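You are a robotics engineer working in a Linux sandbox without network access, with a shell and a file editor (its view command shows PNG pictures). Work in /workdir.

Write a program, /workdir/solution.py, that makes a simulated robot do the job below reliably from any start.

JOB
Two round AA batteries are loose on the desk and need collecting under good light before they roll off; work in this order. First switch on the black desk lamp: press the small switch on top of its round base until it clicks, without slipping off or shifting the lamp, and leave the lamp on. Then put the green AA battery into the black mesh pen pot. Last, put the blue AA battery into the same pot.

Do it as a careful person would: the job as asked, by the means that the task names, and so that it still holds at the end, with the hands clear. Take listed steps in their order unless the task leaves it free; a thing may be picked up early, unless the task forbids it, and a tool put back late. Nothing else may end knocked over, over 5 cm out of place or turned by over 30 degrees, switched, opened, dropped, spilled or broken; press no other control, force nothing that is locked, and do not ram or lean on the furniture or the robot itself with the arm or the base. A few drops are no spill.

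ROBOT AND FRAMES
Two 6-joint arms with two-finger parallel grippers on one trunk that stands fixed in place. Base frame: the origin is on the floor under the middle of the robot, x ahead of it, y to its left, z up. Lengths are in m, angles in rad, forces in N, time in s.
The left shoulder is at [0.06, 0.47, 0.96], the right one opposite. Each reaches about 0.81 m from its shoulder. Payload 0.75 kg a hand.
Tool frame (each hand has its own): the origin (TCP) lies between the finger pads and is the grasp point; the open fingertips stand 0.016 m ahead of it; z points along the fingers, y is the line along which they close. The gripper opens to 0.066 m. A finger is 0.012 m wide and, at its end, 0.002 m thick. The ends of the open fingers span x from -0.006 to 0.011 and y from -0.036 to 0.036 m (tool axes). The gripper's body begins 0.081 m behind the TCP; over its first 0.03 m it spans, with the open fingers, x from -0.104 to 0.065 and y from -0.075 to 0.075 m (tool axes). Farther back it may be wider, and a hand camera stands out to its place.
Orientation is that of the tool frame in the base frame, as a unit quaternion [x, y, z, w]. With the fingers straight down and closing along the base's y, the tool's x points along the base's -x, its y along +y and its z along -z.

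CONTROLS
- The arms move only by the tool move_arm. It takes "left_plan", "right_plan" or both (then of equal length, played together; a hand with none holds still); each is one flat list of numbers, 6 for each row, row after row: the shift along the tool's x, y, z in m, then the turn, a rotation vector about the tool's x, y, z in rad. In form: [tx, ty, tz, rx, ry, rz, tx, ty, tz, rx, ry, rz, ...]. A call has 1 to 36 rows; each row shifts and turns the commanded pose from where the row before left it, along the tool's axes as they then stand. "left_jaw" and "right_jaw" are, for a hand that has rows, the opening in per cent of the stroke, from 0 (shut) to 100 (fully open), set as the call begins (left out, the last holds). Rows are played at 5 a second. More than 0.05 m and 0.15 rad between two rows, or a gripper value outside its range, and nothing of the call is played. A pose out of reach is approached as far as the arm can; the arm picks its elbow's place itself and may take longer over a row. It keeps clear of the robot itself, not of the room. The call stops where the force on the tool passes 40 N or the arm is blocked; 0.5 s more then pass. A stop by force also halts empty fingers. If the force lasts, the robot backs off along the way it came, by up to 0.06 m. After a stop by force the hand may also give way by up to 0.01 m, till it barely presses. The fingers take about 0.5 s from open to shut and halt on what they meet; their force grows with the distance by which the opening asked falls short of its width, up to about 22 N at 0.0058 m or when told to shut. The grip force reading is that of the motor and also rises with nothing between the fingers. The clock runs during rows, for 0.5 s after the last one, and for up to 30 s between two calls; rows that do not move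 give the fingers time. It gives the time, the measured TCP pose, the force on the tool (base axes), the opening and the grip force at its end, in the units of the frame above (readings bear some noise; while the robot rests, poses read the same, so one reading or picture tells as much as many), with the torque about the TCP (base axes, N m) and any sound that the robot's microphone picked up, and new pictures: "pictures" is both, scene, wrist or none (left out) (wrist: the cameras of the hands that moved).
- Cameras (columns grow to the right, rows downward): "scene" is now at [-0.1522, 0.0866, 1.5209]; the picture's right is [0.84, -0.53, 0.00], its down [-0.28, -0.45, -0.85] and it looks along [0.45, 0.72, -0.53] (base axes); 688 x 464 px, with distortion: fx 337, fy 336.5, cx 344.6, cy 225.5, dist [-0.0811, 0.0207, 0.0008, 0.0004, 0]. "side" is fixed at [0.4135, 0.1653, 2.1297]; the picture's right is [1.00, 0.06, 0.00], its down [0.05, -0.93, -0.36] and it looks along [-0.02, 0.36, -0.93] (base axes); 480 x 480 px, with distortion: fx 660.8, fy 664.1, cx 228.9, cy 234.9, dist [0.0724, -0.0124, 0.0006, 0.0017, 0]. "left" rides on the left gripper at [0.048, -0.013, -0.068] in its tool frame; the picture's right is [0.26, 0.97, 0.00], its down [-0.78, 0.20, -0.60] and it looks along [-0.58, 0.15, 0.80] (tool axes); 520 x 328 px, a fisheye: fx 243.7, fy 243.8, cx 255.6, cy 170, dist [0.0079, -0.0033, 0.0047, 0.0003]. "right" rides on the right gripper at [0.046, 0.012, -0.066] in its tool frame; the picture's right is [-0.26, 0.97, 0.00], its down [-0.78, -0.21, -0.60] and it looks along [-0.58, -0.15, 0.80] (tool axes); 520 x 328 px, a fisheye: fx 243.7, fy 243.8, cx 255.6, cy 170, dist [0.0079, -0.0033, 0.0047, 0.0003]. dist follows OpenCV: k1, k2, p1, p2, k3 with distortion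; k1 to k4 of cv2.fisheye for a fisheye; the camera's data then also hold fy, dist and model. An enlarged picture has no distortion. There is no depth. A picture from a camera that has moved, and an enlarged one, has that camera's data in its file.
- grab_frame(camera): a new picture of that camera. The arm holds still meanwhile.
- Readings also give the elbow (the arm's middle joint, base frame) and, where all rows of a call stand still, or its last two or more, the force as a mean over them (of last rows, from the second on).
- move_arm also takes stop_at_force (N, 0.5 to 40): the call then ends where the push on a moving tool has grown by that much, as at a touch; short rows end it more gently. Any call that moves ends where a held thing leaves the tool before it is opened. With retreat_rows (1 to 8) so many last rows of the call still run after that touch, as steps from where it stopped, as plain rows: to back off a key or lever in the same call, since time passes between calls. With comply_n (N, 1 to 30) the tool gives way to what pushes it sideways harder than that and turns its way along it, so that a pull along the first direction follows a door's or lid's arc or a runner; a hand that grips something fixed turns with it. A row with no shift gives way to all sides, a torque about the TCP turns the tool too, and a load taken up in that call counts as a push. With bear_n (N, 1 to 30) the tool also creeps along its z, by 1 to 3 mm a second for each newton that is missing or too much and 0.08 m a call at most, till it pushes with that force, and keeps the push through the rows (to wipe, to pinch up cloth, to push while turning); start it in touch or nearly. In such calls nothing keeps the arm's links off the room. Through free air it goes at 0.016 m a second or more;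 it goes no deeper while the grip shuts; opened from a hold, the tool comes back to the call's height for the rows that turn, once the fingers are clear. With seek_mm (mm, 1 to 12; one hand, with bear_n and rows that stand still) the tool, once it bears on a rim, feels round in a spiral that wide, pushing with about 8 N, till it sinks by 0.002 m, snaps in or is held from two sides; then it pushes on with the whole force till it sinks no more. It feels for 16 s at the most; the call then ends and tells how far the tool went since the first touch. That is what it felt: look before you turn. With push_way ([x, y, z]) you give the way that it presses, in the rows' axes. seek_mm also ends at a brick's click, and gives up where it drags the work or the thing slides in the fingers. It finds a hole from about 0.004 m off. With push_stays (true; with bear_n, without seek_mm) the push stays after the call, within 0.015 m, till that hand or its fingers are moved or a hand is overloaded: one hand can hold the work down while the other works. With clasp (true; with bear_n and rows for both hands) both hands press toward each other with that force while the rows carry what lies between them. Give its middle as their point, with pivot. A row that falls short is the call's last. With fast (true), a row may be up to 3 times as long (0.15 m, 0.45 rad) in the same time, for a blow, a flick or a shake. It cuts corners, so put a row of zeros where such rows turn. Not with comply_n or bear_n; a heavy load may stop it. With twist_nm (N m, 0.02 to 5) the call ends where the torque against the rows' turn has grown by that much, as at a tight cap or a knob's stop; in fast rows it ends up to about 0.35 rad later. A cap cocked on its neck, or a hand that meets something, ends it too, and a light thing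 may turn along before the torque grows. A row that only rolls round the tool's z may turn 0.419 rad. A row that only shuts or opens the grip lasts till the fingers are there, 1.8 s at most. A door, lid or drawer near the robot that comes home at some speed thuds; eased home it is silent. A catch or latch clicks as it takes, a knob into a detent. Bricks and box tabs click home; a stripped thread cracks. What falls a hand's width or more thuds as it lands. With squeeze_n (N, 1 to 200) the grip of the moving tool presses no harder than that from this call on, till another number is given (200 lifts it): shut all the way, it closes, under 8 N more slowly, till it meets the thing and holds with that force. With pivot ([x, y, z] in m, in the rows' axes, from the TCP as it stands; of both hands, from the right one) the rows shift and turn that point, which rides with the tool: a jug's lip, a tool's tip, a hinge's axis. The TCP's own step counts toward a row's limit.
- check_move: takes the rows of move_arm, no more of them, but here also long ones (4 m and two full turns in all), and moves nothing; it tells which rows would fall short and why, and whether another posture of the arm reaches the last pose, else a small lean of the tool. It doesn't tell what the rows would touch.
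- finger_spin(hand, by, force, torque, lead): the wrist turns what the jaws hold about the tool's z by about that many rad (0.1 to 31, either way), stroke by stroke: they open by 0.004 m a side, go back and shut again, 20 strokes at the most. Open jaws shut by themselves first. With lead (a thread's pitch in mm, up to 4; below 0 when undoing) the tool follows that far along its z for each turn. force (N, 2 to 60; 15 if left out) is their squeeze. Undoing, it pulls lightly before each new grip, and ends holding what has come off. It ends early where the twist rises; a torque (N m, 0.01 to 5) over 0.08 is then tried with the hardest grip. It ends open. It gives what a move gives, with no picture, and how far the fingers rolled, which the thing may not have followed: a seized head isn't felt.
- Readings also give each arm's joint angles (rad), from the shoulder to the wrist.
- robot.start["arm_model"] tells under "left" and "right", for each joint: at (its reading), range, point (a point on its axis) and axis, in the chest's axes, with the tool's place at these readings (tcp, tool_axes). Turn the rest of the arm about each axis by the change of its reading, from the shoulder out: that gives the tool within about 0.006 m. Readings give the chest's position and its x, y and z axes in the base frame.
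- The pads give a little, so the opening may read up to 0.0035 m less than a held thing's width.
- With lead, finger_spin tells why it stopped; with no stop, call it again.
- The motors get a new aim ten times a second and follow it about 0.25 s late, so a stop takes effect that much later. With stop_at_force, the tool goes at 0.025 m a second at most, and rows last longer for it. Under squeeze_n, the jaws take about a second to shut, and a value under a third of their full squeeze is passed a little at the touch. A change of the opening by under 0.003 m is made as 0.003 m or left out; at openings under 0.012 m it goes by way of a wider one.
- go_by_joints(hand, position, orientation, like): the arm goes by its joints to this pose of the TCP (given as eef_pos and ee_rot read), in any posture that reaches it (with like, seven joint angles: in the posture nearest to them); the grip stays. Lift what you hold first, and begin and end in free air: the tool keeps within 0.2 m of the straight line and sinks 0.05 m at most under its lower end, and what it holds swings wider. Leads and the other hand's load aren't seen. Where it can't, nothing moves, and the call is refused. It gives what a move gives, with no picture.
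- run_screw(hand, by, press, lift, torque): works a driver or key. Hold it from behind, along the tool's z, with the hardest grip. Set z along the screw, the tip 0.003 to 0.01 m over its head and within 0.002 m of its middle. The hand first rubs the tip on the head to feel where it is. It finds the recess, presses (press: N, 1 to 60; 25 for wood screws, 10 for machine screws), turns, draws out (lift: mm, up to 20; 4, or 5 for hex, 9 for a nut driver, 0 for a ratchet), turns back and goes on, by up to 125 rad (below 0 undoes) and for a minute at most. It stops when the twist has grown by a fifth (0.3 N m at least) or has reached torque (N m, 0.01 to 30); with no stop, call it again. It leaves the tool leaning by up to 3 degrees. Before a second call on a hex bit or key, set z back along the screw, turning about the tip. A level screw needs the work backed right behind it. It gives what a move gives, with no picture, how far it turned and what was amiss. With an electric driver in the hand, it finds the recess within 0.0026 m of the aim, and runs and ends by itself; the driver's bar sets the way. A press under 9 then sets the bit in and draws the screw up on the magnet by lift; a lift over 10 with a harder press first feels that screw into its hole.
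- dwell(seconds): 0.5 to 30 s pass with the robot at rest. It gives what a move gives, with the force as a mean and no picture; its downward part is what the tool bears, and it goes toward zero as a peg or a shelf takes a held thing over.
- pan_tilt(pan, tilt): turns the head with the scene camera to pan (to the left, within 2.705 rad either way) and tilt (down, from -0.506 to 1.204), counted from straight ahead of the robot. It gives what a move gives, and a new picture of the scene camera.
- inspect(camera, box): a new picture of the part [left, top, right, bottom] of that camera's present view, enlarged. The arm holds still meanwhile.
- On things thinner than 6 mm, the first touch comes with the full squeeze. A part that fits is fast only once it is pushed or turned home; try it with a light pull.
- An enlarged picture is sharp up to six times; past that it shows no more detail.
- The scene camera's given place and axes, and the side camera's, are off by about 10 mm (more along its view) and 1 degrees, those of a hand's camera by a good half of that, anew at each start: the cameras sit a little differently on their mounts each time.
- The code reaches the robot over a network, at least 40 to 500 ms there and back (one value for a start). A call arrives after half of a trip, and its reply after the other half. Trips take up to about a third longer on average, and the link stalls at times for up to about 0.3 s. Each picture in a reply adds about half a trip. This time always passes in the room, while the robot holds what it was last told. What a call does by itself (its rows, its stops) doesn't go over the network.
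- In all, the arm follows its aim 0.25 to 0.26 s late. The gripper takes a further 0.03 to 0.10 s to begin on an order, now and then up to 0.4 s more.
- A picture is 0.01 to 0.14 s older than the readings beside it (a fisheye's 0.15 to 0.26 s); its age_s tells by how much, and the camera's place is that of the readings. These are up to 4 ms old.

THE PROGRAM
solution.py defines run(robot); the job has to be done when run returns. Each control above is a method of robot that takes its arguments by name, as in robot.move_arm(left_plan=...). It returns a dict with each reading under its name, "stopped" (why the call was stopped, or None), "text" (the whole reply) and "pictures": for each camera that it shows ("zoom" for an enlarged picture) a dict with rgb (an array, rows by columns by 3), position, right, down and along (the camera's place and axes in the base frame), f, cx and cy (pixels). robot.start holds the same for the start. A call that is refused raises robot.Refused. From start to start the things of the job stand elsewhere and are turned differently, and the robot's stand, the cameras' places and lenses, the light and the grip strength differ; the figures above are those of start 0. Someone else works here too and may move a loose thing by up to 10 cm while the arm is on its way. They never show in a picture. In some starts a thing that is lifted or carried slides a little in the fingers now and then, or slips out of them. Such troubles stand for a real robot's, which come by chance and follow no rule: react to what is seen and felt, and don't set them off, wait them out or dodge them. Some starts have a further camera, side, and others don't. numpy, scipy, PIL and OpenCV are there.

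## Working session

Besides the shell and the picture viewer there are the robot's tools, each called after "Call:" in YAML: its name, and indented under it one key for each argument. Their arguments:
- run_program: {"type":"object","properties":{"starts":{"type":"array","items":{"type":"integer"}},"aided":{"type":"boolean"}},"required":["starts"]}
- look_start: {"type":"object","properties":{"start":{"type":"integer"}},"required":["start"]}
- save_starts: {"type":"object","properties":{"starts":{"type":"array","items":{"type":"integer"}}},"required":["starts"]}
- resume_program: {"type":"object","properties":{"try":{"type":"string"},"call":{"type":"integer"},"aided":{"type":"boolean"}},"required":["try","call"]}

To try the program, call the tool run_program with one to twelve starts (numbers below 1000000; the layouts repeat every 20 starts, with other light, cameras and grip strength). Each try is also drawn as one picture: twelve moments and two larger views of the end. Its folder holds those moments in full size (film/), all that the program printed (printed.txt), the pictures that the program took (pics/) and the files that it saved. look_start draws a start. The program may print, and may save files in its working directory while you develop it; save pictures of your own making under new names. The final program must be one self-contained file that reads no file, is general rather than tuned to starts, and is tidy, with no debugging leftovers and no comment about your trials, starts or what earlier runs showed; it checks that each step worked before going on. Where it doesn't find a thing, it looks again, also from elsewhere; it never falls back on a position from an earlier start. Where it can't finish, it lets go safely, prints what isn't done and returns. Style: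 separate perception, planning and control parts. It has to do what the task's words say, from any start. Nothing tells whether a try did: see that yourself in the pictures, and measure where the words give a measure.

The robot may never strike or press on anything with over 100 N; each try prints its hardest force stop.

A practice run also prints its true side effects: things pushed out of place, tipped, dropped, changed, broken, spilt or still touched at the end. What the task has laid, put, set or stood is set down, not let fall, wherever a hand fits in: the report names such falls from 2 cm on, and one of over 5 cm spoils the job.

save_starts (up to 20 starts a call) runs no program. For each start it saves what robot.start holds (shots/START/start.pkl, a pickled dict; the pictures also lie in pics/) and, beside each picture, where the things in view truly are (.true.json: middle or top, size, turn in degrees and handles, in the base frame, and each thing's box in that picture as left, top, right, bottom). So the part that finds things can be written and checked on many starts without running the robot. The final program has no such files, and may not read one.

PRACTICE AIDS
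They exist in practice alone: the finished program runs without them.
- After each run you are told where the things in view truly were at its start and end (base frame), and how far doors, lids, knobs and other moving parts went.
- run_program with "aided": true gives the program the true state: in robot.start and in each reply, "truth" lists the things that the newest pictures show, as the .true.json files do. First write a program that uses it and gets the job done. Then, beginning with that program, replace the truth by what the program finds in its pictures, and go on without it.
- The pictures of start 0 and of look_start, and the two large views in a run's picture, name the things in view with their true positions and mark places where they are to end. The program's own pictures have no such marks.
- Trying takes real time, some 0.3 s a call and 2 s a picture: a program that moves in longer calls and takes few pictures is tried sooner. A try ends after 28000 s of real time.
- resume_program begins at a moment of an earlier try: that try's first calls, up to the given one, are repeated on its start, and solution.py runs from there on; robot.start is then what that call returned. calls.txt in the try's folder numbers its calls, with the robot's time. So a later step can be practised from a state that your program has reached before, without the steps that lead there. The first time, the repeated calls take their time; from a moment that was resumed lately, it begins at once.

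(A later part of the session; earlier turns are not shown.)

Call:
run_program:
  starts: [121,120,127,69]
  aided: true

```text
start 121: the program ran to its end; ended at 1352 s after 967 calls; force stops 4, the hardest at 40 N; side effects: none; picture: runs/048_start121/film.png
truly, at the start (base frame, m): desk lamp switch middle [0.517, -0.177, 0.782], slid to -0.0 (shut 0.0, open 0.002); rechargeable cell middle [0.32, 0.079, 0.767], turned 99.0 degrees; pen pot middle [0.493, 0.063, 0.809], turned -119.0 degrees; rechargeable cell middle [0.386, 0.014, 0.767], turned -48.0 degrees; desk lamp middle [0.47, -0.249, 0.988], turned 0.0 degrees; notebook middle [0.61, 0.24, 0.766], turned -2.0 degrees
truly, at the end (base frame, m): desk lamp switch middle [0.521, -0.222, 0.782], slid to -0.0 (shut 0.0, open 0.002); rechargeable cell middle [0.32, 0.079, 0.767], turned 99.0 degrees; pen pot middle [0.493, 0.063, 0.809], turned -119.0 degrees; rechargeable cell middle [0.386, 0.014, 0.767], turned -48.0 degrees; desk lamp middle [0.458, -0.28, 0.988], turned -15.0 degrees; menu key middle [0.757, -0.324, 0.784], slid to -0.0 (shut 0.0, open 0.004); space key middle [0.777, -0.274, 0.784], slid to -0.0 (shut 0.0, open 0.004); dot key middle [0.773, -0.336, 0.784], slid to -0.0 (shut 0.0, open 0.004); comma key middle [0.78, -0.318, 0.784], slid to -0.0 (shut 0.0, open 0.004); slash key middle [0.766, -0.354, 0.784], slid to -0.0 (shut 0.0, open 0.004); m key middle [0.787, -0.3, 0.784], slid to -0.0 (shut 0.0, open 0.004); right shift key middle [0.757, -0.378, 0.784], slid to -0.0 (shut 0.0, open 0.004); alt key middle [0.809, -0.194, 0.784], slid to -0.0 (shut 0.0, open 0.004); l key middle [0.794, -0.334, 0.783], slid to -0.0 (shut 0.0, open 0.004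); semicolon key middle [0.787, -0.352, 0.783], slid to -0.0 (shut 0.0, open 0.004); k key middle [0.801, -0.316, 0.783], slid to -0.0 (shut 0.0, open 0.004)
truly, parts that move: desk lamp switch slides from 0 (shut) to 2 (open) mm: -0 at the start, -0 to 2 on the way, -0 at the end; menu key slides from 0 (shut) to 4 (open) mm: -0 at the start, -0 to -0 on the way, -0 at the end; down key slides from 0 (shut) to 4 (open) mm: -0 at the start, -0 to -0 on the way, -0 at the end; space key slides from 0 (shut) to 4 (open) mm: -0 at the start, -0 to -0 on the way, -0 at the end; slash key slides from 0 (shut) to 4 (open) mm: -0 at the start, -0 to -0 on the way, -0 at the end; right shift key slides from 0 (shut) to 4 (open) mm: -0 at the start, -0 to -0 on the way, -0 at the end; dot key slides from 0 (shut) to 4 (open) mm: -0 at the start, -0 to -0 on the way, -0 at the end; comma key slides from 0 (shut) to 4 (open) mm: -0 at the start, -0 to -0 on the way, -0 at the end
Done STOP 2 11
Done STOP 0 50
Done STOP 0 85
Done STOP 0 96
Done 0 ....|0 ....|0 ....|0 ....|0 ..1|3 ..34|6 ....|3 ...|3 ...|15 ....|0  [3.3 3.5 5.7]
Done 1 ....|0 ...3|4 ....|0 ....|0 ....|0 2...|8 ....|4 ....|2 ..21|15 ....|0  [5.1 4.  9.2]
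Done 2 .4.|7 ....|0 ....|0 ....|0 ....|0 ....|6 ....|1 ....|4 ....|0 ....|1  [ 5.2  2.2 10. ]

start 120: the program ran to its end; ended at 1221 s after 944 calls; force stops 0; side effects: none; picture: runs/048_start120/film.png
truly, at the start (base frame, m): desk lamp switch middle [0.632, 0.594, 0.782], slid to -0.0 (shut 0.0, open 0.002); rechargeable cell middle [0.265, 0.822, 0.767], turned 158.0 degrees; pen pot middle [0.479, 0.771, 0.809], turned 79.0 degrees; rechargeable cell middle [0.411, 0.555, 0.767], turned 103.0 degrees
truly, at the end (base frame, m): desk lamp switch middle [0.634, 0.593, 0.782], slid to -0.0 (shut 0.0, open 0.002); rechargeable cell middle [0.265, 0.822, 0.767], turned 158.0 degrees; pen pot middle [0.479, 0.771, 0.809], turned 79.0 degrees; rechargeable cell middle [0.411, 0.555, 0.767], turned 103.0 degrees; desk lamp middle [0.651, 0.509, 0.988], turned 45.0 degrees; space key middle [0.885, 0.71, 0.784], slid to -0.0 (shut 0.0, open 0.004); menu key middle [0.906, 0.66, 0.784], slid to -0.0 (shut 0.0, open 0.004); fn key middle [0.914, 0.642, 0.784], slid to -0.0 (shut 0.0, open 0.004); right control key middle [0.921, 0.625, 0.784], slid to -0.0 (shut 0.0, open 0.004); opt key middle [0.86, 0.767, 0.784], slid to -0.0 (shut 0.0, open 0.004); left key middle [0.931, 0.603, 0.784], slid to -0.0 (shut 0.0, open 0.004); alt key middle [0.85, 0.789, 0.784], slid to -0.0 (shut 0.0, open 0.004); down key middle [0.938, 0.586, 0.784], slid to -0.0 (shut 0.0, open 0.004); sys key middle [0.841, 0.811, 0.784], slid to -0.0 (shut 0.0, open 0.004); right key middle [0.946, 0.568, 0.784], slid to -0.0 (shut 0.0, open 0.004); water bowl middle [0.606, 0.893, 0.786], turned -45.0 degrees
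truly, parts that move: desk lamp switch slides from 0 (shut) to 2 (open) mm: -0 at the start, -0 to 2 on the way, -0 at the end; space key slides from 0 (shut) to 4 (open) mm: -0 at the start, -0 to -0 on the way, -0 at the end; right shift key slides from 0 (shut) to 4 (open) mm: -0 at the start, -0 to -0 on the way, -0 at the end; enter key slides from 0 (shut) to 4 (open) mm: -0 at the start, -0 to -0 on the way, -0 at the end; opt key slides from 0 (shut) to 4 (open) mm: -0 at the start, -0 to -0 on the way, -0 at the end; alt key slides from 0 (shut) to 4 (open) mm: -0 at the start, -0 to -0 on the way, -0 at the end; sys key slides from 0 (shut) to 4 (open) mm: -0 at the start, -0 to -0 on the way, -0 at the end; backspace key slides from 0 (shut) to 4 (open) mm: -0 at the start, -0 to -0 on the way, -0 at the end
Done 0 ....|0 ....|0 ....|1 ....|0 ....|0 ....|0 ....|0 ....|0 ....|0 ....|0  [3.8 4.8 9.2]
Done 1 ....|0 ....|0 ....|0 ....|0 ....|0 ....|0 ....|0 ....|0 ....|0 ....|0  [ 5.3  4.8 13.6]
Done 2 ....|0 ....|0 ....|0 ....|0 ....|0 ....|1 ....|0 ....|0 ....|0 ....|0  [ 5.2  2.  13.1]

start 127: the program ran to its end; ended at 1855 s after 1601 calls; force stops 0; side effects: none; picture: runs/048_start127/film.png
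truly, at the start (base frame, m): desk lamp switch middle [0.467, -0.177, 0.782], slid to -0.0 (shut 0.0, open 0.002); rechargeable cell middle [0.404, 0.139, 0.767], turned -90.0 degrees; pen pot middle [0.493, 0.059, 0.809], turned -6.0 degrees; rechargeable cell middle [0.357, 0.078, 0.767], turned 176.0 degrees; desk lamp middle [0.42, -0.249, 0.988], turned 0.0 degrees; notebook middle [0.56, 0.24, 0.766], turned -2.0 degrees
truly, at the end (base frame, m): desk lamp switch middle [0.472, -0.16, 0.782], slid to -0.0 (shut 0.0, open 0.002); rechargeable cell middle [0.404, 0.139, 0.767], turned -90.0 degrees; pen pot middle [0.493, 0.059, 0.809], turned -6.0 degrees; rechargeable cell middle [0.357, 0.078, 0.767], turned 176.0 degrees; desk lamp middle [0.438, -0.239, 0.988], turned 10.0 degrees; space key middle [0.728, -0.273, 0.784], slid to -0.0 (shut 0.0, open 0.004); menu key middle [0.707, -0.324, 0.784], slid to -0.0 (shut 0.0, open 0.004); fn key middle [0.7, -0.342, 0.784], slid to -0.0 (shut 0.0, open 0.004); right control key middle [0.693, -0.36, 0.784], slid to -0.0 (shut 0.0, open 0.004); left key middle [0.685, -0.382, 0.784], slid to -0.0 (shut 0.0, open 0.004); comma key middle [0.73, -0.318, 0.784], slid to -0.0 (shut 0.0, open 0.004); water bowl middle [0.66, 0.053, 0.786], turned -90.0 degrees; sys key middle [0.768, -0.171, 0.784], slid to -0.0 (shut 0.0, open 0.004); dot key middle [0.723, -0.336, 0.784], slid to -0.0 (shut 0.0, open 0.004); slash key middle [0.716, -0.353, 0.784], slid to -0.0 (shut 0.0, open 0.004); down key middle [0.678, -0.4, 0.784], slid to -0.0 (shut 0.0, open 0.004)
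truly, parts that move: desk lamp switch slides from 0 (shut) to 2 (open) mm: -0 at the start, -0 to 2 on the way, -0 at the end; right control key slides from 0 (shut) to 4 (open) mm: -0 at the start, -0 to -0 on the way, -0 at the end; fn key slides from 0 (shut) to 4 (open) mm: -0 at the start, -0 to -0 on the way, -0 at the end; left key slides from 0 (shut) to 4 (open) mm: -0 at the start, -0 to -0 on the way, -0 at the end; menu key slides from 0 (shut) to 4 (open) mm: -0 at the start, -0 to -0 on the way, -0 at the end; down key slides from 0 (shut) to 4 (open) mm: -0 at the start, -0 to -0 on the way, -0 at the end; right key slides from 0 (shut) to 4 (open) mm: -0 at the start, -0 to -0 on the way, -0 at the end; space key slides from 0 (shut) to 4 (open) mm: -0 at the start, -0 to -0 on the way, -0 at the end
Done 0 ..3.|7 ....|0 ....|1 ....|0 ....|0 ....|1 ....|0 ....|0 ....|1 ....|0  [4.7 3.6 5.6]
Done 1 ....|0 ....|0 ....|0 ....|1 ....|1 ....|0 ....|0 ....|0 ....|0 ....|1  [5.4 4.4 9.2]
Done 2 ....|0 ....|0 ....|0 ....|0 ....|0 ....|1 ....|2 ....|1 ....|0 ....|1  [4.7 3.1 9.1]

start 69: the program ran to its end; ended at 1668 s after 1311 calls; force stops 0; side effects: none; picture: runs/048_start69/film.png
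truly, at the start (base frame, m): desk lamp switch middle [0.467, -0.227, 0.782], slid to -0.0 (shut 0.0, open 0.002); rechargeable cell middle [0.258, -0.002, 0.767], turned 153.0 degrees; pen pot middle [0.488, 0.041, 0.809], turned -140.0 degrees; rechargeable cell middle [0.326, 0.043, 0.767], turned -148.0 degrees; desk lamp middle [0.42, -0.299, 0.988], turned 0.0 degrees; notebook middle [0.56, 0.19, 0.766], turned -2.0 degrees; sponge middle [0.55, 0.34, 0.776]; water bowl middle [0.66, 0.003, 0.786], turned -90.0 degrees
truly, at the end (base frame, m): desk lamp switch middle [0.481, -0.208, 0.782], slid to -0.0 (shut 0.0, open 0.002); rechargeable cell middle [0.258, -0.002, 0.767], turned 153.0 degrees; pen pot middle [0.488, 0.041, 0.809], turned -140.0 degrees; rechargeable cell middle [0.326, 0.043, 0.767], turned -148.0 degrees; desk lamp middle [0.447, -0.287, 0.988], turned 10.0 degrees; space key middle [0.728, -0.323, 0.784], slid to -0.0 (shut 0.0, open 0.004); menu key middle [0.707, -0.374, 0.784], slid to -0.0 (shut 0.0, open 0.004); opt key middle [0.75, -0.266, 0.784], slid to -0.0 (shut 0.0, open 0.004); fn key middle [0.7, -0.392, 0.784], slid to -0.0 (shut 0.0, open 0.004); alt key middle [0.759, -0.244, 0.784], slid to -0.0 (shut 0.0, open 0.004); right control key middle [0.693, -0.41, 0.784], slid to -0.0 (shut 0.0, open 0.004); water bowl middle [0.66, 0.003, 0.786], turned -90.0 degrees; n key middle [0.744, -0.333, 0.784], slid to -0.0 (shut 0.0, open 0.004); b key middle [0.751, -0.315, 0.784], slid to -0.0 (shut 0.0, open 0.004); m key middle [0.737, -0.35, 0.784], slid to -0.0 (shut 0.0, open 0.004); sys key middle [0.768, -0.221, 0.784], slid to -0.0 (shut 0.0, open 0.004)
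truly, parts that move: desk lamp switch slides from 0 (shut) to 2 (open) mm: -0 at the start, -0 to 2 on the way, -0 at the end; fn key slides from 0 (shut) to 4 (open) mm: -0 at the start, -0 to -0 on the way, -0 at the end; right control key slides from 0 (shut) to 4 (open) mm: -0 at the start, -0 to -0 on the way, -0 at the end; menu key slides from 0 (shut) to 4 (open) mm: -0 at the start, -0 to -0 on the way, -0 at the end; left key slides from 0 (shut) to 4 (open) mm: -0 at the start, -0 to -0 on the way, -0 at the end; down key slides from 0 (shut) to 4 (open) mm: -0 at the start, -0 to -0 on the way, -0 at the end; right key slides from 0 (shut) to 4 (open) mm: -0 at the start, -0 to -0 on the way, -0 at the end; space key slides from 0 (shut) to 4 (open) mm: -0 at the start, -0 to -0 on the way, -0 at the end
Done 0 ....|0 ....|0 ....|2 ..1.|2 ....|2 ....|0 ....|0 ....|0 ....|2 ....|1  [6.2 4.4 6.5]
Done 1 ....|0 ....|1 ....|1 ....|1 ....|0 ....|0 ....|2 ....|0 ....|1 ....|0  [7.4 4.6 9.7]
Done 2 ....|1 ....|0 ....|0 ....|1 ....|0 ..2.|4 ....|0 ....|0 ....|2 ....|1  [5.7 3.  9.6]
```

```bash
cd /workdir && ls && wc -l src/*.py && cat src/40_control.py
```

```text
base_exp.py
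build.py
devlog.py
dump.py
dump2.py
ed.py
exp1.py
exp10.py
exp11.py
exp12.py
exp13.py
exp14.py
exp2.py
exp3.py
exp4.py
exp5.py
exp6.py
exp7.py
exp8.py
exp9.py
fingerfit.py
g1.py
g2.py
g3.py
g4.py
g5.py
g6.py
gam.py
geo.py
kin.py
lag.py
lag2.py
lag3.py
lag4.py
lib.py
mkprobe.py
mont.py
p1.py
p2.py
p2a.py
p2b.py
p2c.py
pics
plot.py
pnp.py
runs
scat.py
seen.py
shots
sol_dbg_032.py
sol_dbg_044.py
sol_v1.py
sol_v2.py
solution.py
src
src_v1
src_v3
src_v4
start0
stiff.py
t.png
t10.py
t11.py
t12.py
t13.py
t14.py
t15.py
t16.py
t17.py
t18.py
t19.py
t2.png
t2.py
t20.py
t21.py
t22.py
t23.py
t24.py
t25.py
t26.py
t27.py
t28.py
t29.py
t3.py
t30.py
t31.py
t32.py
t33.py
t34.py
t35.py
t36.py
t37.py
t38.py
t39.pkl
t39.py
t4.py
t40.py
t41.pkl
t41.py
t42.py
t43.py
t44.py
t45.py
t46.py
t47.pkl
t47.py
t48.py
t49.py
t5.py
t50.py
t51.pkl
t51.py
t52.py
t53.pkl
t53.py
t54.py
t55.pkl
t55.py
t56.py
t57.pkl
t57.py
t58.py
t59.py
t6.py
t60.py
t61.pkl
t61.py
t62.py
t63.py
t64.py
t65.py
t66.py
t67.py
t68.pkl
t68.py
t7.py
t70.py
t71.py
t72.py
t8.py
t9.py
t_plan.py
tile.py
   93 src/00_head.py
    3 src/01_debug.py
   73 src/05_things.py
  219 src/10_view.py
   50 src/12_hand.py
  100 src/14_lamp.py
  107 src/16_cell.py
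  354 src/30_plan.py
  261 src/40_control.py
  323 src/50_job.py
 1583 total
# ------------------------------------------------------------------ control

# Friction and weight leave each joint this far behind its aim, moving forward and
# backward; at the shoulder that grows with each metre that the wrist is out.
LAGS = np.array([[0.002, 0.008, 0.006, 0.003, 0.004, 0.003], [-0.002, -0.009, -0.009, -0.003, -0.004, -0.003]])
LAGS_PER_REACH = np.array([[0, -0.036, 0, 0, 0, 0], [0, -0.082, 0, 0, 0, 0]])
OFFSET_DOUBT = np.diag(np.radians([1, 1, 1, 3, 3, 3]) ** 2)
ELBOW_AND_WRIST = np.array([0, 0, 1, 1, 1, 1])  # with their lower friction, these lift a fingertip off cleanly
BRISK, GENTLE, CREEP = 0.025, 0.010, 0.003  # m a row
HARDEST_PRESS = 10


class Head:
    """The head with the scene camera."""

    def __init__(self, robot):
        self.robot, self.mount, self.calibrated = robot, (np.zeros(3), np.eye(3)), False
        self.place = np.array(robot.start["pictures"]["scene"]["position"])

    def look(self, point, aside=0.0, tilt=0.78):
        pan = float(np.clip(bearing(point - self.place) + aside, -2.7, 2.7))
        picture = self.robot.pan_tilt(pan=pan, tilt=tilt)["pictures"]["scene"]
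        given = View(picture)
        return View(picture, given.origin + given.axes @ self.mount[0], given.axes @ self.mount[1])

    def zoom(self, view, point, radius):
        """An enlarged part of the present view: what lies within radius of a point."""
        half = np.clip(radius * view.pixels_per_m(point), 36, 150) * view.size / view.size[1]
        middle = np.clip(view.project(point), half, view.size - half)
        box = [int(value) for value in (*(middle - half), *(middle + half))]
        return View(self.robot.inspect(camera="scene", box=box)["pictures"]["zoom"], view.origin, view.axes)

    def calibrate(self, foot):
        """Find out from the lamp's foot, seen in each corner of the picture, how the camera sits."""
        views, feet = [], []
        for aside, tilt in ((-0.7, 0.6), (-0.8, 1.1), (0.8, 1.1), (0.7, 0.6), (0.0, 0.78)):
            view = self.look(foot, aside, tilt)
            rough, _ = fix_place(view, foot_outline, foot, 0.08, 0.005)
            place, score = fix_place(view, foot_outline, rough, 0.003, 0.005, 0.02)
            if score > 0.45:
                views.append(view)
                feet.append(place)
        if len(views) < 3:
            raise Trouble("the head does not see the lamp from enough directions")
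        self.mount, self.calibrated = fit_head_mount(views, feet), True
        if DEBUG: print('head', len(views), self.mount[0], np.degrees(Rotation.from_matrix(self.mount[1]).as_rotvec()))


class JointOffsets:
    """How far an arm's true joint angles are from its readings, as a Kalman filter."""

    def __init__(self):
        self.mean, self.doubt = np.zeros(6), OFFSET_DOUBT

    def loosen(self, share):
        self.doubt = (1 - share) * self.doubt + share * OFFSET_DOUBT

    def learn(self, slopes, sight, miss):
        """Take in that a point seen along sight lies off by miss; returns the change of the offsets."""
        noise = 0.003 ** 2 * (sight @ sight) * np.eye(3) + 0.025 ** 2 * np.outer(sight, sight)
        gain = self.doubt @ slopes @ np.linalg.inv(slopes.T @ self.doubt @ slopes + noise)
        self.mean, self.doubt = self.mean + gain @ miss, self.doubt - gain @ slopes.T @ self.doubt
        self.loosen(0.03)
        return gain @ miss


class Arm:
    """One arm with its gripper and its hand camera."""

    def __init__(self, robot, side):
        self.robot, self.side = robot, side
        self.shoulder = np.add(robot.start["chest position"], robot.start["arm_model"][side]["point"][1])
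        self.offsets = JointOffsets()
        self.read(robot.start)
        self.aim, self.bias = self.joints + self.lags(self.joints).mean(0), np.zeros(6)
        camera = View(robot.start["pictures"][side])
        self.mount = (camera.origin - self.tcp) @ self.axes, self.axes.T @ camera.axes
        self.calibrated, self.held, self.approach = False, None, None

    def read(self, reply):
        axes = Rotation.from_quat(reply[f"{self.side}_ee_rot"]).as_matrix()
        self.stand_at(joints_for(self.shoulder, np.array(reply[f"{self.side}_eef_pos"]), axes) + self.offsets.mean)
        self.opening = reply[f"{self.side}_grip_width"]
        self.force = reply[f"{self.side}_force"]
        self.heard = str(reply.get("heard", ""))

    def stand_at(self, joints):
        self.joints = joints
        _, _, self.tcp, self.axes = arm_frames(self.shoulder, joints)

    def correct(self, view, seen, known):
        """Correct the arm's idea of its own pose by a point that its camera has seen off its known place."""
        slopes = point_slopes(self.shoulder, self.joints, (seen - self.tcp) @ self.axes)
        change = self.offsets.learn(slopes, seen - view.origin, known - seen)
        self.aim = self.aim + change
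        if DEBUG: before = self.tcp
        self.stand_at(self.joints + change)
        if DEBUG: print('      offsets', np.degrees(self.offsets.mean).round(1), 'tcp moved', ((self.tcp - before) * 1000).round(1))

    def play(self, aims, rest=0, **options):
        """Move the joints' aims through the given values, a row for each where that is allowed."""
        steps = [self.aim]
        for aim in aims:
            steps.extend(subdivide(self.shoulder, steps[-1], aim, 0.045, 0.14))
        _, _, tcp, axes = arm_frames(self.shoulder, np.array(steps + [steps[-1]] * rest) - self.offsets.mean)
        rows = np.hstack([np.einsum("nij,ni->nj", axes[:-1], np.diff(tcp, axis=0)),
                          Rotation.from_matrix(np.swapaxes(axes[:-1], 1, 2) @ axes[1:]).as_rotvec()])
        self.aim = steps[-1]
        for first in range(0, len(rows), 36):
            reply = self.robot.move_arm(**{f"{self.side}_plan": rows[first:first + 36].ravel().tolist()}, **options)
            self.read(reply)
            if reply["stopped"] or "out of reach" in reply["text"]:
                self.aim = self.joints
                raise Trouble(f"the {self.side} arm was stopped: {reply['stopped'] or 'out of reach'}")

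    def lags(self, joints):
        return LAGS + LAGS_PER_REACH * level_distance(arm_frames(self.shoulder, joints)[1], self.shoulder)

    def lead(self, path, lag):
        """Aims for going along a path of joint angles, each joint led by its friction."""
        aims = []
        for before, after in zip(path, path[1:]):
            wanted = self.bias + np.where(after > before, *self.lags(after))
            lag = lag + (wanted - lag) * np.minimum(np.abs(after - before) / 0.004, 1)
            aims += [after + lag] if aims else [before + lag, after + lag]
        return aims

    def follow(self, corners, pace, rest=0, free=True):
        """Go through joint angles; moves in free air refine the joints' lead."""
        path = [self.joints]
        for corner in corners:
            path.extend(subdivide(self.shoulder, path[-1], corner, pace, 0.11))
        self.play(self.lead(path, self.aim - self.joints), rest)
        if free:
            moved = np.abs(path[-1] - path[-5:][0]) > 0.005
            self.bias = np.clip(self.bias + 0.6 * moved * (path[-1] - self.joints),
                                *(self.aim - self.joints - self.lags(self.joints)))

    def line_to(self, tcp, axes, pace):
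        """Joint angles along the straight line from here to a pose."""
        shares = np.linspace(0, 1, int(np.linalg.norm(tcp - self.tcp) / pace) + 2)[:, None]
        rotvec = Rotation.from_matrix(self.axes.T @ axes).as_rotvec()
        path = joints_for(self.shoulder, self.tcp + shares * (tcp - self.tcp), self.axes @ turn(shares * rotvec))
        if np.abs(np.diff(path, axis=0)).max() > 2:
            raise Trouble(f"the {self.side} wrist cannot turn that far")
        return path

    def slide(self, tcp, axes, pace=GENTLE, rest=2, free=True):
        self.follow(self.line_to(tcp, axes, pace)[1:], 1.5 * pace, rest, free)
        if DEBUG: print('      slide', self.robot.count, ((self.tcp - tcp) * 1000).round(1), 'bias', (self.bias * 1000).round(), self.force, self.heard)

    def settle(self, tcp, axes, within=0.002):
        """Go to a place over the work; its height matters less than its place on the level."""
        for _ in range(3):
            self.slide(tcp, axes)
            if np.linalg.norm((tcp - self.tcp) * [1, 1, 0.4]) < within:
                break

    def travel(self, scene, goal):
        """Go to joint angles by a way that is clear of the things."""
        self.bias = np.zeros(6)
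        self.offsets.loosen(0.3)
        self.follow(plan_path(scene, self.shoulder, self.joints, goal, self.opening, self.held), BRISK, rest=3)
        if DEBUG: print('      travel', self.robot.count, ((self.tcp - arm_frames(self.shoulder, goal)[2]) * 1000).round(1), 'bias', (self.bias * 1000).round())

    def go_to(self, scene, approach):
        """Go to the place from which the hand first looks at its work."""
        self.withdraw()
        self.travel(scene, joints_for(self.shoulder, approach.tcp + approach.standoff, approach.axes))
        self.approach = approach

    def withdraw(self):
        """Come back from the work the way the hand went in."""
        if self.approach is not None:
            way, self.approach = self.approach, None
            rise = (way.tcp + way.hover - self.tcp)[2]
            if rise > 0:
                self.slide(self.tcp + rise * UP, self.axes, 0.6 * GENTLE)
            if (way.tcp + way.standoff - self.tcp)[2] > 0.02:
                self.slide(way.tcp + way.standoff, self.axes)

    def fold(self, scene):
        """Fold the arm out of the head's view; while the desk is unknown, straight up and back."""
        self.withdraw()
        if np.abs(self.joints - FOLDED).max() < 0.25:
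            return
        if scene.lamp is not None:
            self.travel(scene, FOLDED)
            return
        for place in retreat_places(self.shoulder, self.tcp):
            self.slide(place, self.axes, BRISK, rest=0)
        self.follow([np.r_[self.joints[0], FOLDED[1:]], FOLDED], BRISK, rest=3)

    def touch_down(self, tcp, axes, doubt):
        """Lower the tool to about tcp, until the desk holds it back, and take most of the push off again."""
        self.slide(tcp + doubt * UP, axes, 1.5 * CREEP, free=False)
        friction = self.force[2]
        for height in np.arange(doubt - 0.002, -doubt - 0.003, -0.002):
            self.slide(tcp + height * UP, axes, free=False)
            if self.tcp[2] > tcp[2] + height + 0.001 and self.force[2] > friction + 2:
                break
        lags = self.lags(self.joints)
        sinking = np.where(point_slopes(self.shoulder, self.joints, [0, 0, TIP_Z])[:, 2] < 0, *lags)
        self.play([self.joints + self.bias + (sinking + lags.mean(0)) / 2])
        if DEBUG: print('      eased', ((self.tcp - tcp) * 1000).round(1), self.force)

    def press(self, tcp, axes, point):
        """Lower the tool to tcp and press a point of it down, no harder than it takes to click; tells if it did."""
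        path = self.line_to(tcp, axes, CREEP)
        down = self.lead(path, self.aim - self.joints)
        per_newton = point_slopes(self.shoulder, path[-1], point) @ -UP / JOINT_STIFFNESS
        self.play(down)
        for force in range(1, HARDEST_PRESS + 1):
            if "click" in self.heard:
                break
            self.play([down[-1] + force * per_newton], rest=1)
        clicked = "click" in self.heard
        if DEBUG: print('      press', force - 1, ((self.tcp - tcp) * 1000).round(1), self.force, self.heard)
        eased = path[-1] + self.bias + np.where(per_newton < 0, *self.lags(path[-1]))
        lift = -2 * per_newton * ELBOW_AND_WRIST
        self.play([down[-1]] + [eased + count * lift for count in range(4)])
        for _ in range(4):
            if self.tcp[2] > tcp[2] + 0.003:
                break
            if DEBUG: print('Trouble: low after the press', ((self.tcp - tcp) * 1000).round(1))
            self.play([self.aim + lift], rest=1)
        if DEBUG: print('      lifted', ((self.tcp - tcp) * 1000).round(1), self.force, self.heard)
        return clicked

    def grip(self, opening, rest=4):
        self.play([], rest, **{f"{self.side}_jaw": 100 * opening / FULL_OPENING})
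        if DEBUG: print('      grip', self.opening, self.force)

    def release(self):
        opening, self.held = self.held.width + RELEASE_PLAY, None
        self.grip(opening)
        self.withdraw()

    def holds_cell(self):
        return self.held is not None and abs(self.opening - self.held.width) < 0.004

    def picture(self):
        return self.robot.grab_frame(camera=self.side)["pictures"][self.side]

    def look(self):
        return View(self.picture(), self.tcp + self.axes @ self.mount[0], self.axes @ self.mount[1])

    def calibrate(self):
        """Find out from the fingers' outlines how the camera sits on the hand."""
        if self.calibrated:
            return
        pictures = [(self.robot.start[f"{self.side}_grip_width"], self.robot.start["pictures"][self.side])]
        for opening in (FULL_OPENING, 0.0):
            self.grip(opening)
            pictures.append((opening, self.picture()))
        origin, axes, share = fit_hand_mount(pictures, *self.mount)
        if DEBUG: print('    mount', origin, round(share, 2))
        if share > 0.3:
            self.mount, self.calibrated = (origin, axes), True
```

```bash
cd /workdir && cat src/50_job.py
```

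```text
# ------------------------------------------------------------------ the job

LOOK_ROUND = ((0.0, 0.78), (0.7, 0.78), (-0.7, 0.78), (0.0, 1.1), (1.5, 0.78), (-1.5, 0.78))  # pan aside, tilt
MOVED = 0.012
ROUNDS = 14


class Lookout:
    """Finds the things with the head and keeps the scene up to date."""

    def __init__(self, robot, scene, shoulders):
        self.head, self.scene, self.shoulders = Head(robot), scene, shoulders
        self.middle = self.head.place + 0.6 * heading(robot.start["head pan, tilt"][0])

    def search(self, find):
        """What find first makes out as the head looks round, and the view that shows it."""
        for aside, tilt in LOOK_ROUND:
            view = self.head.look(self.middle, aside, tilt)
            found = find(view)
            if found is not None:
                break
        return found, view

    def find_foot(self, view):
        return find_foot(view, desk_places(view, self.shoulders))

    def find_lamp(self, view):
        foot = self.find_foot(view)
        return None if foot is None else fit_lamp(view, self.head.zoom(view, foot + BASE_WALL * UP, 0.11), foot)

    def find_pot(self, view, radius=np.inf):
        places = desk_places(view, self.shoulders)
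        if self.scene.pot is not None:
            places = places[level_distance(places, self.scene.pot) < radius]
        for guess, rough in peaks(places, place_scores(view, pot_outline, places, 1.0), 0.03, 3):
            if rough < 0.1:
                break
            close = self.head.zoom(view, guess + POT_HEIGHT / 2 * UP, 0.09)
            pot, score = fix_place(close, pot_outline, guess, 0.015, 0.003)
            if DEBUG: print('  pot', pot, round(rough, 2), round(score, 2))
            if score > 0.38:
                return pot
        return None

    def find_cell(self, view, colour, enlarge=True):
        spots = [points.mean(0) for _, points in colour_spots(view, colour, self.scene.pot + CELL_RADIUS * UP)]
        spots = [spot for spot in spots
                 if within_reach(spot, self.shoulders) and level_distance(spot, self.scene.pot) > POT_RADIUS]
        for spot in spots[:5]:
            cell = lying_cell(self.head.zoom(view, spot, 0.05) if enlarge else view, colour, spot, 0.03)
            if cell is not None:
                return cell
        return None

    def locate_lamp(self):
        """Find the lamp and tell whether it is on."""
        if not self.head.calibrated:
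            foot, _ = self.search(self.find_foot)
            if foot is None:
                raise Trouble("the lamp is nowhere to be seen")
            self.head.calibrate(foot)
            self.middle = foot
        lamp, view = self.search(self.find_lamp)
        if lamp is None:
            raise Trouble("the lamp is nowhere to be seen")
        self.scene.lamp = lamp
        return is_lit(view, lamp)

    def locate_pot(self):
        """Find the pot and tell the colours of the cells that show in it."""
        pot, view = self.search(self.find_pot)
        if pot is None:
            raise Trouble("the pen pot is nowhere to be seen")
        self.scene.pot = pot
        close = self.head.zoom(view, pot + 0.02 * UP, 0.06)
        return {colour for colour in COLOUR_CHANNELS if shows_in_pot(close, colour, pot, [0.012])}

    def locate_cells(self, colours):
        found = {colour: self.search(lambda view: self.find_cell(view, colour))[0] for colour in colours}
        self.scene.cells = {colour: cell for colour, cell in found.items() if cell is not None}

    def notices_move(self):
        """Glance past the arm; take over the places of things that are seen to have been moved."""
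        scene, view, noticed = self.scene, self.head.look(self.middle), False
        if DEBUG: print('  GLANCE', self.head.robot.count)
        pot = self.find_pot(view, 0.15)
        if pot is not None and level_distance(pot, scene.pot) > MOVED:
            scene.pot, noticed = pot, True
        for colour, known in scene.cells.items():
            cell = self.find_cell(view, colour)
            if cell is not None and MOVED < level_distance(cell.sleeve, known.sleeve) < 0.15:
                scene.cells[colour], noticed = cell, True
        if DEBUG: print('Trouble: noticed a move', scene.pot, scene.cells) if noticed else None
        return noticed


class Job:
    def __init__(self, robot):
        self.robot, self.scene = robot, Scene()
        self.arms = {side: Arm(robot, side) for side in ("left", "right")}
        self.shoulders = {side: arm.shoulder for side, arm in self.arms.items()}
        self.lookout = Lookout(robot, self.scene, self.shoulders)
        self.lit, self.potted, self.pot_shifted = False, set(), False

    def loose(self):
        return [colour for colour in COLOUR_CHANNELS if colour not in self.potted]

    def undone(self):
        return (["switch on the desk lamp"] * (not self.lit)
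                + [f"put the {colour} battery into the pen pot" for colour in self.loose()])

    def carrier(self):
        """The arm that has a cell between its fingers, if any."""
        for arm in self.arms.values():
            if not arm.holds_cell():
                arm.held = None
        return next((arm for arm in self.arms.values() if arm.held is not None), None)

    def fold_arms(self, but=None):
        for arm in self.arms.values():
            if arm is not but:
                arm.fold(self.scene)

    def take_stock(self):
        """With the arms out of the way, see where things are and what has been achieved."""
        carrying = self.carrier() is not None
        self.fold_arms()
        self.lit = self.lookout.locate_lamp()
        self.potted |= self.lookout.locate_pot()
        self.lookout.locate_cells(self.loose()[carrying:])
        if DEBUG: print('SURVEY', self.robot.count, self.scene.lamp, self.scene.pot, self.scene.cells, self.lit, self.potted)

    def approach(self, what, make_plan):
        """Bring a hand to its work, and plan anew if something has been moved meanwhile."""
        for _ in range(4):
            plan = make_plan()
            if plan is None:
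                raise Trouble(f"no hand can get at {what}")
            arm = self.arms[plan.side]
            if DEBUG: print('APPROACH', what, plan.side, joints_for(arm.shoulder, plan.tcp, plan.axes).round(2), plan.opening, round(plan.merit, 3))
            self.fold_arms(but=arm)
            arm.go_to(self.scene, plan)
            if arm.held is None:
                arm.calibrate()
                arm.grip(plan.opening)
            if not self.lookout.notices_move():
                return arm, plan
        raise Trouble("things keep moving")

    def press_switch(self):
        arm, plan = self.approach("the lamp's switch", lambda: plan_press(self.scene, self.shoulders))
        button = self.scene.lamp.button
        for doubt, step in ((0.04, plan.hover), (0.015, 0.013 * UP), (0.007, 0.011 * UP), (0.005, 0.010 * UP)):
            view, last_check = arm.look(), doubt < 0.01
            seen = find_button(view, button, doubt)
            if seen is not None:
                arm.correct(view, seen, button)
            elif not last_check:
                raise Trouble("the hand's camera does not find the lamp's switch")
            if last_check and level_distance(arm.tcp, plan.tcp) < 0.002:
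                break
            arm.settle(plan.tcp + step, plan.axes, within=0.004)
        if not arm.press(plan.tcp - 0.001 * UP, plan.axes, leading_point(plan.axes)):
            raise Trouble("the lamp's switch did not click")

    def look_with_hands(self, colour):
        """Look from above where the head cannot see: into the pot and behind it, and behind the lamp."""
        for thing in (self.scene.pot, self.scene.lamp.foot):
            place = thing + 0.06 * heading(bearing(thing - self.lookout.head.place))
            plan = best_of(plan_lookout(self.scene, side, shoulder, place) for side, shoulder in self.shoulders.items())
            if plan is None:
                continue
            arm = self.arms[plan.side]
            self.fold_arms(but=arm)
            arm.go_to(self.scene, plan)
            arm.grip(FULL_OPENING)
            view = arm.look()
            cell = self.lookout.find_cell(view, colour, enlarge=False)
            if cell is not None:
                self.scene.cells[colour] = cell
                return
        raise Trouble(f"the {colour} battery is nowhere to be seen")

    def make_room(self, colour):
        """Slide the pot a little away from a cell that lies too close to it for any grasp; only once."""
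        step = None if self.pot_shifted else plan_pot_shift(self.scene, self.shoulders, colour)
        if step is None:
            raise Trouble(f"no hand can get at the {colour} battery")
        arm, plan = self.approach("the pen pot", lambda: plan_pinch(self.scene, self.shoulders))
        for doubt, share in ((0.03 + 0.01 * len(self.scene.tried), 1), (0.018, 0)):
            view = arm.look()
            arm.correct(view, self.check_mouth(view, doubt), self.scene.mouth)
            arm.settle(plan.tcp + share * plan.hover, plan.axes, within=0.004)
        self.pot_shifted = True
        arm.grip(0.0)
        arm.slide(plan.tcp + step, plan.axes, CREEP, free=False)
        arm.grip(plan.opening)
        self.scene.pot = self.scene.pot + step

    def pick_up(self, colour):
        arm, plan = self.approach(f"the {colour} battery", lambda: plan_pick(self.scene, self.shoulders, colour))
        cell, first_doubt = self.scene.cells[colour], 0.035 + 0.01 * len(self.scene.tried)
        for doubt, step in ((first_doubt, plan.hover), (0.02, 0.024 * UP), (0.012, 0.014 * UP)):
            view = arm.look()
            seen = lying_cell(view, colour, cell.sleeve, doubt, doubt / 2)
            if seen is None or abs(seen.axis @ cell.axis) < 0.9:
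                raise Trouble(f"the {colour} battery no longer lies as it did")
            axis = seen.axis @ arm.axes
            arm.correct(view, seen.sleeve, cell.sleeve)
            seen = Cell.with_sleeve(cell.sleeve, unit(arm.axes @ axis * [1, 1, 0]))
            if DEBUG: print('    turn', np.degrees(wrap(bearing(seen.axis) - bearing(cell.axis))).round())
            plan.follow(cell, seen)
            cell = seen
            arm.settle(plan.tcp + step, plan.axes, within=0.003)
        arm.touch_down(plan.tcp, plan.axes, 0.003)
        arm.held = cell.gripped(plan.tcp, plan.axes)
        arm.grip(0.0)
        if not arm.holds_cell():
            arm.grip(plan.opening)
            raise Trouble(f"the fingers missed the {colour} battery")
        del self.scene.cells[colour]
        arm.withdraw()
        self.check_load(arm, arm.look(), colour)
        return arm

    def check_load(self, arm, view, colour):
        """Make sure that the cell is still there, and see how it sits in the fingers now."""
        if not arm.holds_cell():
            raise Trouble(f"the {colour} battery slipped out of the fingers")
        seen = held_cell(view, colour, arm.held.in_base(arm.tcp, arm.axes), arm.axes[:, 1])
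        if seen is not None:
            arm.held = seen.gripped(arm.tcp, arm.axes)
        if DEBUG: print('    load', arm.opening, arm.held)

    def check_mouth(self, view, doubt):
        """Where the hand sees the pot's mouth. Less proof is asked from afar, and once the head has looked anew."""
        seen = find_mouth(view, self.scene.mouth, doubt, max(0.43 - 3 * doubt - 0.03 * len(self.scene.tried), 0.25))
        if seen is None:
            raise Trouble("the pen pot no longer stands where it did")
        return seen

    def put_in_pot(self, arm, colour):
        def release_plan(keep_axes=None):
            return plan_release(self.scene, arm.side, arm.shoulder, arm.held, keep_axes)

        _, plan = self.approach("the pen pot", release_plan)
        first_doubt = 0.03 + 0.01 * len(self.scene.tried)
        for doubt, share in ((first_doubt, 1.0), (0.018, 0.45), (0.012, 0.0)):
            view = arm.look()
            seen = self.check_mouth(view, doubt)
            if share > 0:
                self.check_load(arm, view, colour)
                plan = release_plan(plan.axes)
                if plan is None:
                    raise Trouble(f"the {colour} battery has slid in the fingers")
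                arm.approach = plan
            arm.correct(view, seen, self.scene.mouth)
            arm.settle(plan.tcp + share * plan.hover, plan.axes, within=0.004)
        self.check_mouth(arm.look(), 0.012)
        if DEBUG: print('    gap', {k: np.round(v, 3) for k, v in clearances(self.scene, arm.shoulder, arm.joints, 0.02, arm.held).items() if k == 'pot'}, 'lean', np.degrees(np.arccos(-arm.axes[2, 2])).round(), 'low', (arm.held.in_base(arm.tcp, arm.axes).points(2)[:, 2] - 0.770).round(3))
        arm.release()
        if shows_in_pot(arm.look(), colour, self.scene.pot, [0.012, 0.03]):
            self.potted.add(colour)

    def set_down(self, arm):
        """Lay the held cell on the free desk, where it can be taken anew."""
        plan = plan_set_down(self.scene, arm.side, arm.shoulder, arm.held)
        if plan is None:
            raise Trouble("there is no free place for the battery")
        arm.go_to(self.scene, plan)
        arm.settle(plan.tcp + plan.hover, plan.axes, within=0.004)
        arm.touch_down(plan.tcp, plan.axes, 0.011)
        arm.release()

    def collect(self, colour):
        """Put a cell into the pot or, where that cannot be done at one go, take the first step toward it."""
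        arm = self.carrier()
        if arm is None:
            if colour not in self.scene.cells:
                self.look_with_hands(colour)
            if plan_pick(self.scene, self.shoulders, colour) is None:
                self.make_room(colour)
                return
            arm = self.pick_up(colour)
        if plan_release(self.scene, arm.side, arm.shoulder, arm.held) is None:
            self.set_down(arm)
        else:
            self.put_in_pot(arm, colour)

    def do_next_step(self):
        if self.lit:
            self.collect(self.loose()[0])
        else:
            self.press_switch()
        self.scene.tried.clear()

    def do(self):
        """Look, do the first step that is still open, and look again, until all is done."""
        for rounds_left in reversed(range(ROUNDS)):
            try:
                self.take_stock()
                if not self.undone() or not rounds_left:
                    return
                self.do_next_step()
            except (Trouble, self.robot.Refused) as trouble:
                print("Trouble:", trouble)
                self.scene.tried += [arm.approach.axes for arm in self.arms.values() if arm.approach is not None]

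    def finish(self):
        """Let go of anything still held, clear the hands and tell how the job stands."""
        try:
            if self.carrier() is not None:
                self.set_down(self.carrier())
            self.fold_arms()
        except (Trouble, self.robot.Refused) as trouble:
            print("Trouble:", trouble)
        print("Not done: " + "; ".join(self.undone()) if self.undone() else "Done.")


def run(robot):
    job = Job(robot)
    job.do()
    job.finish()
```

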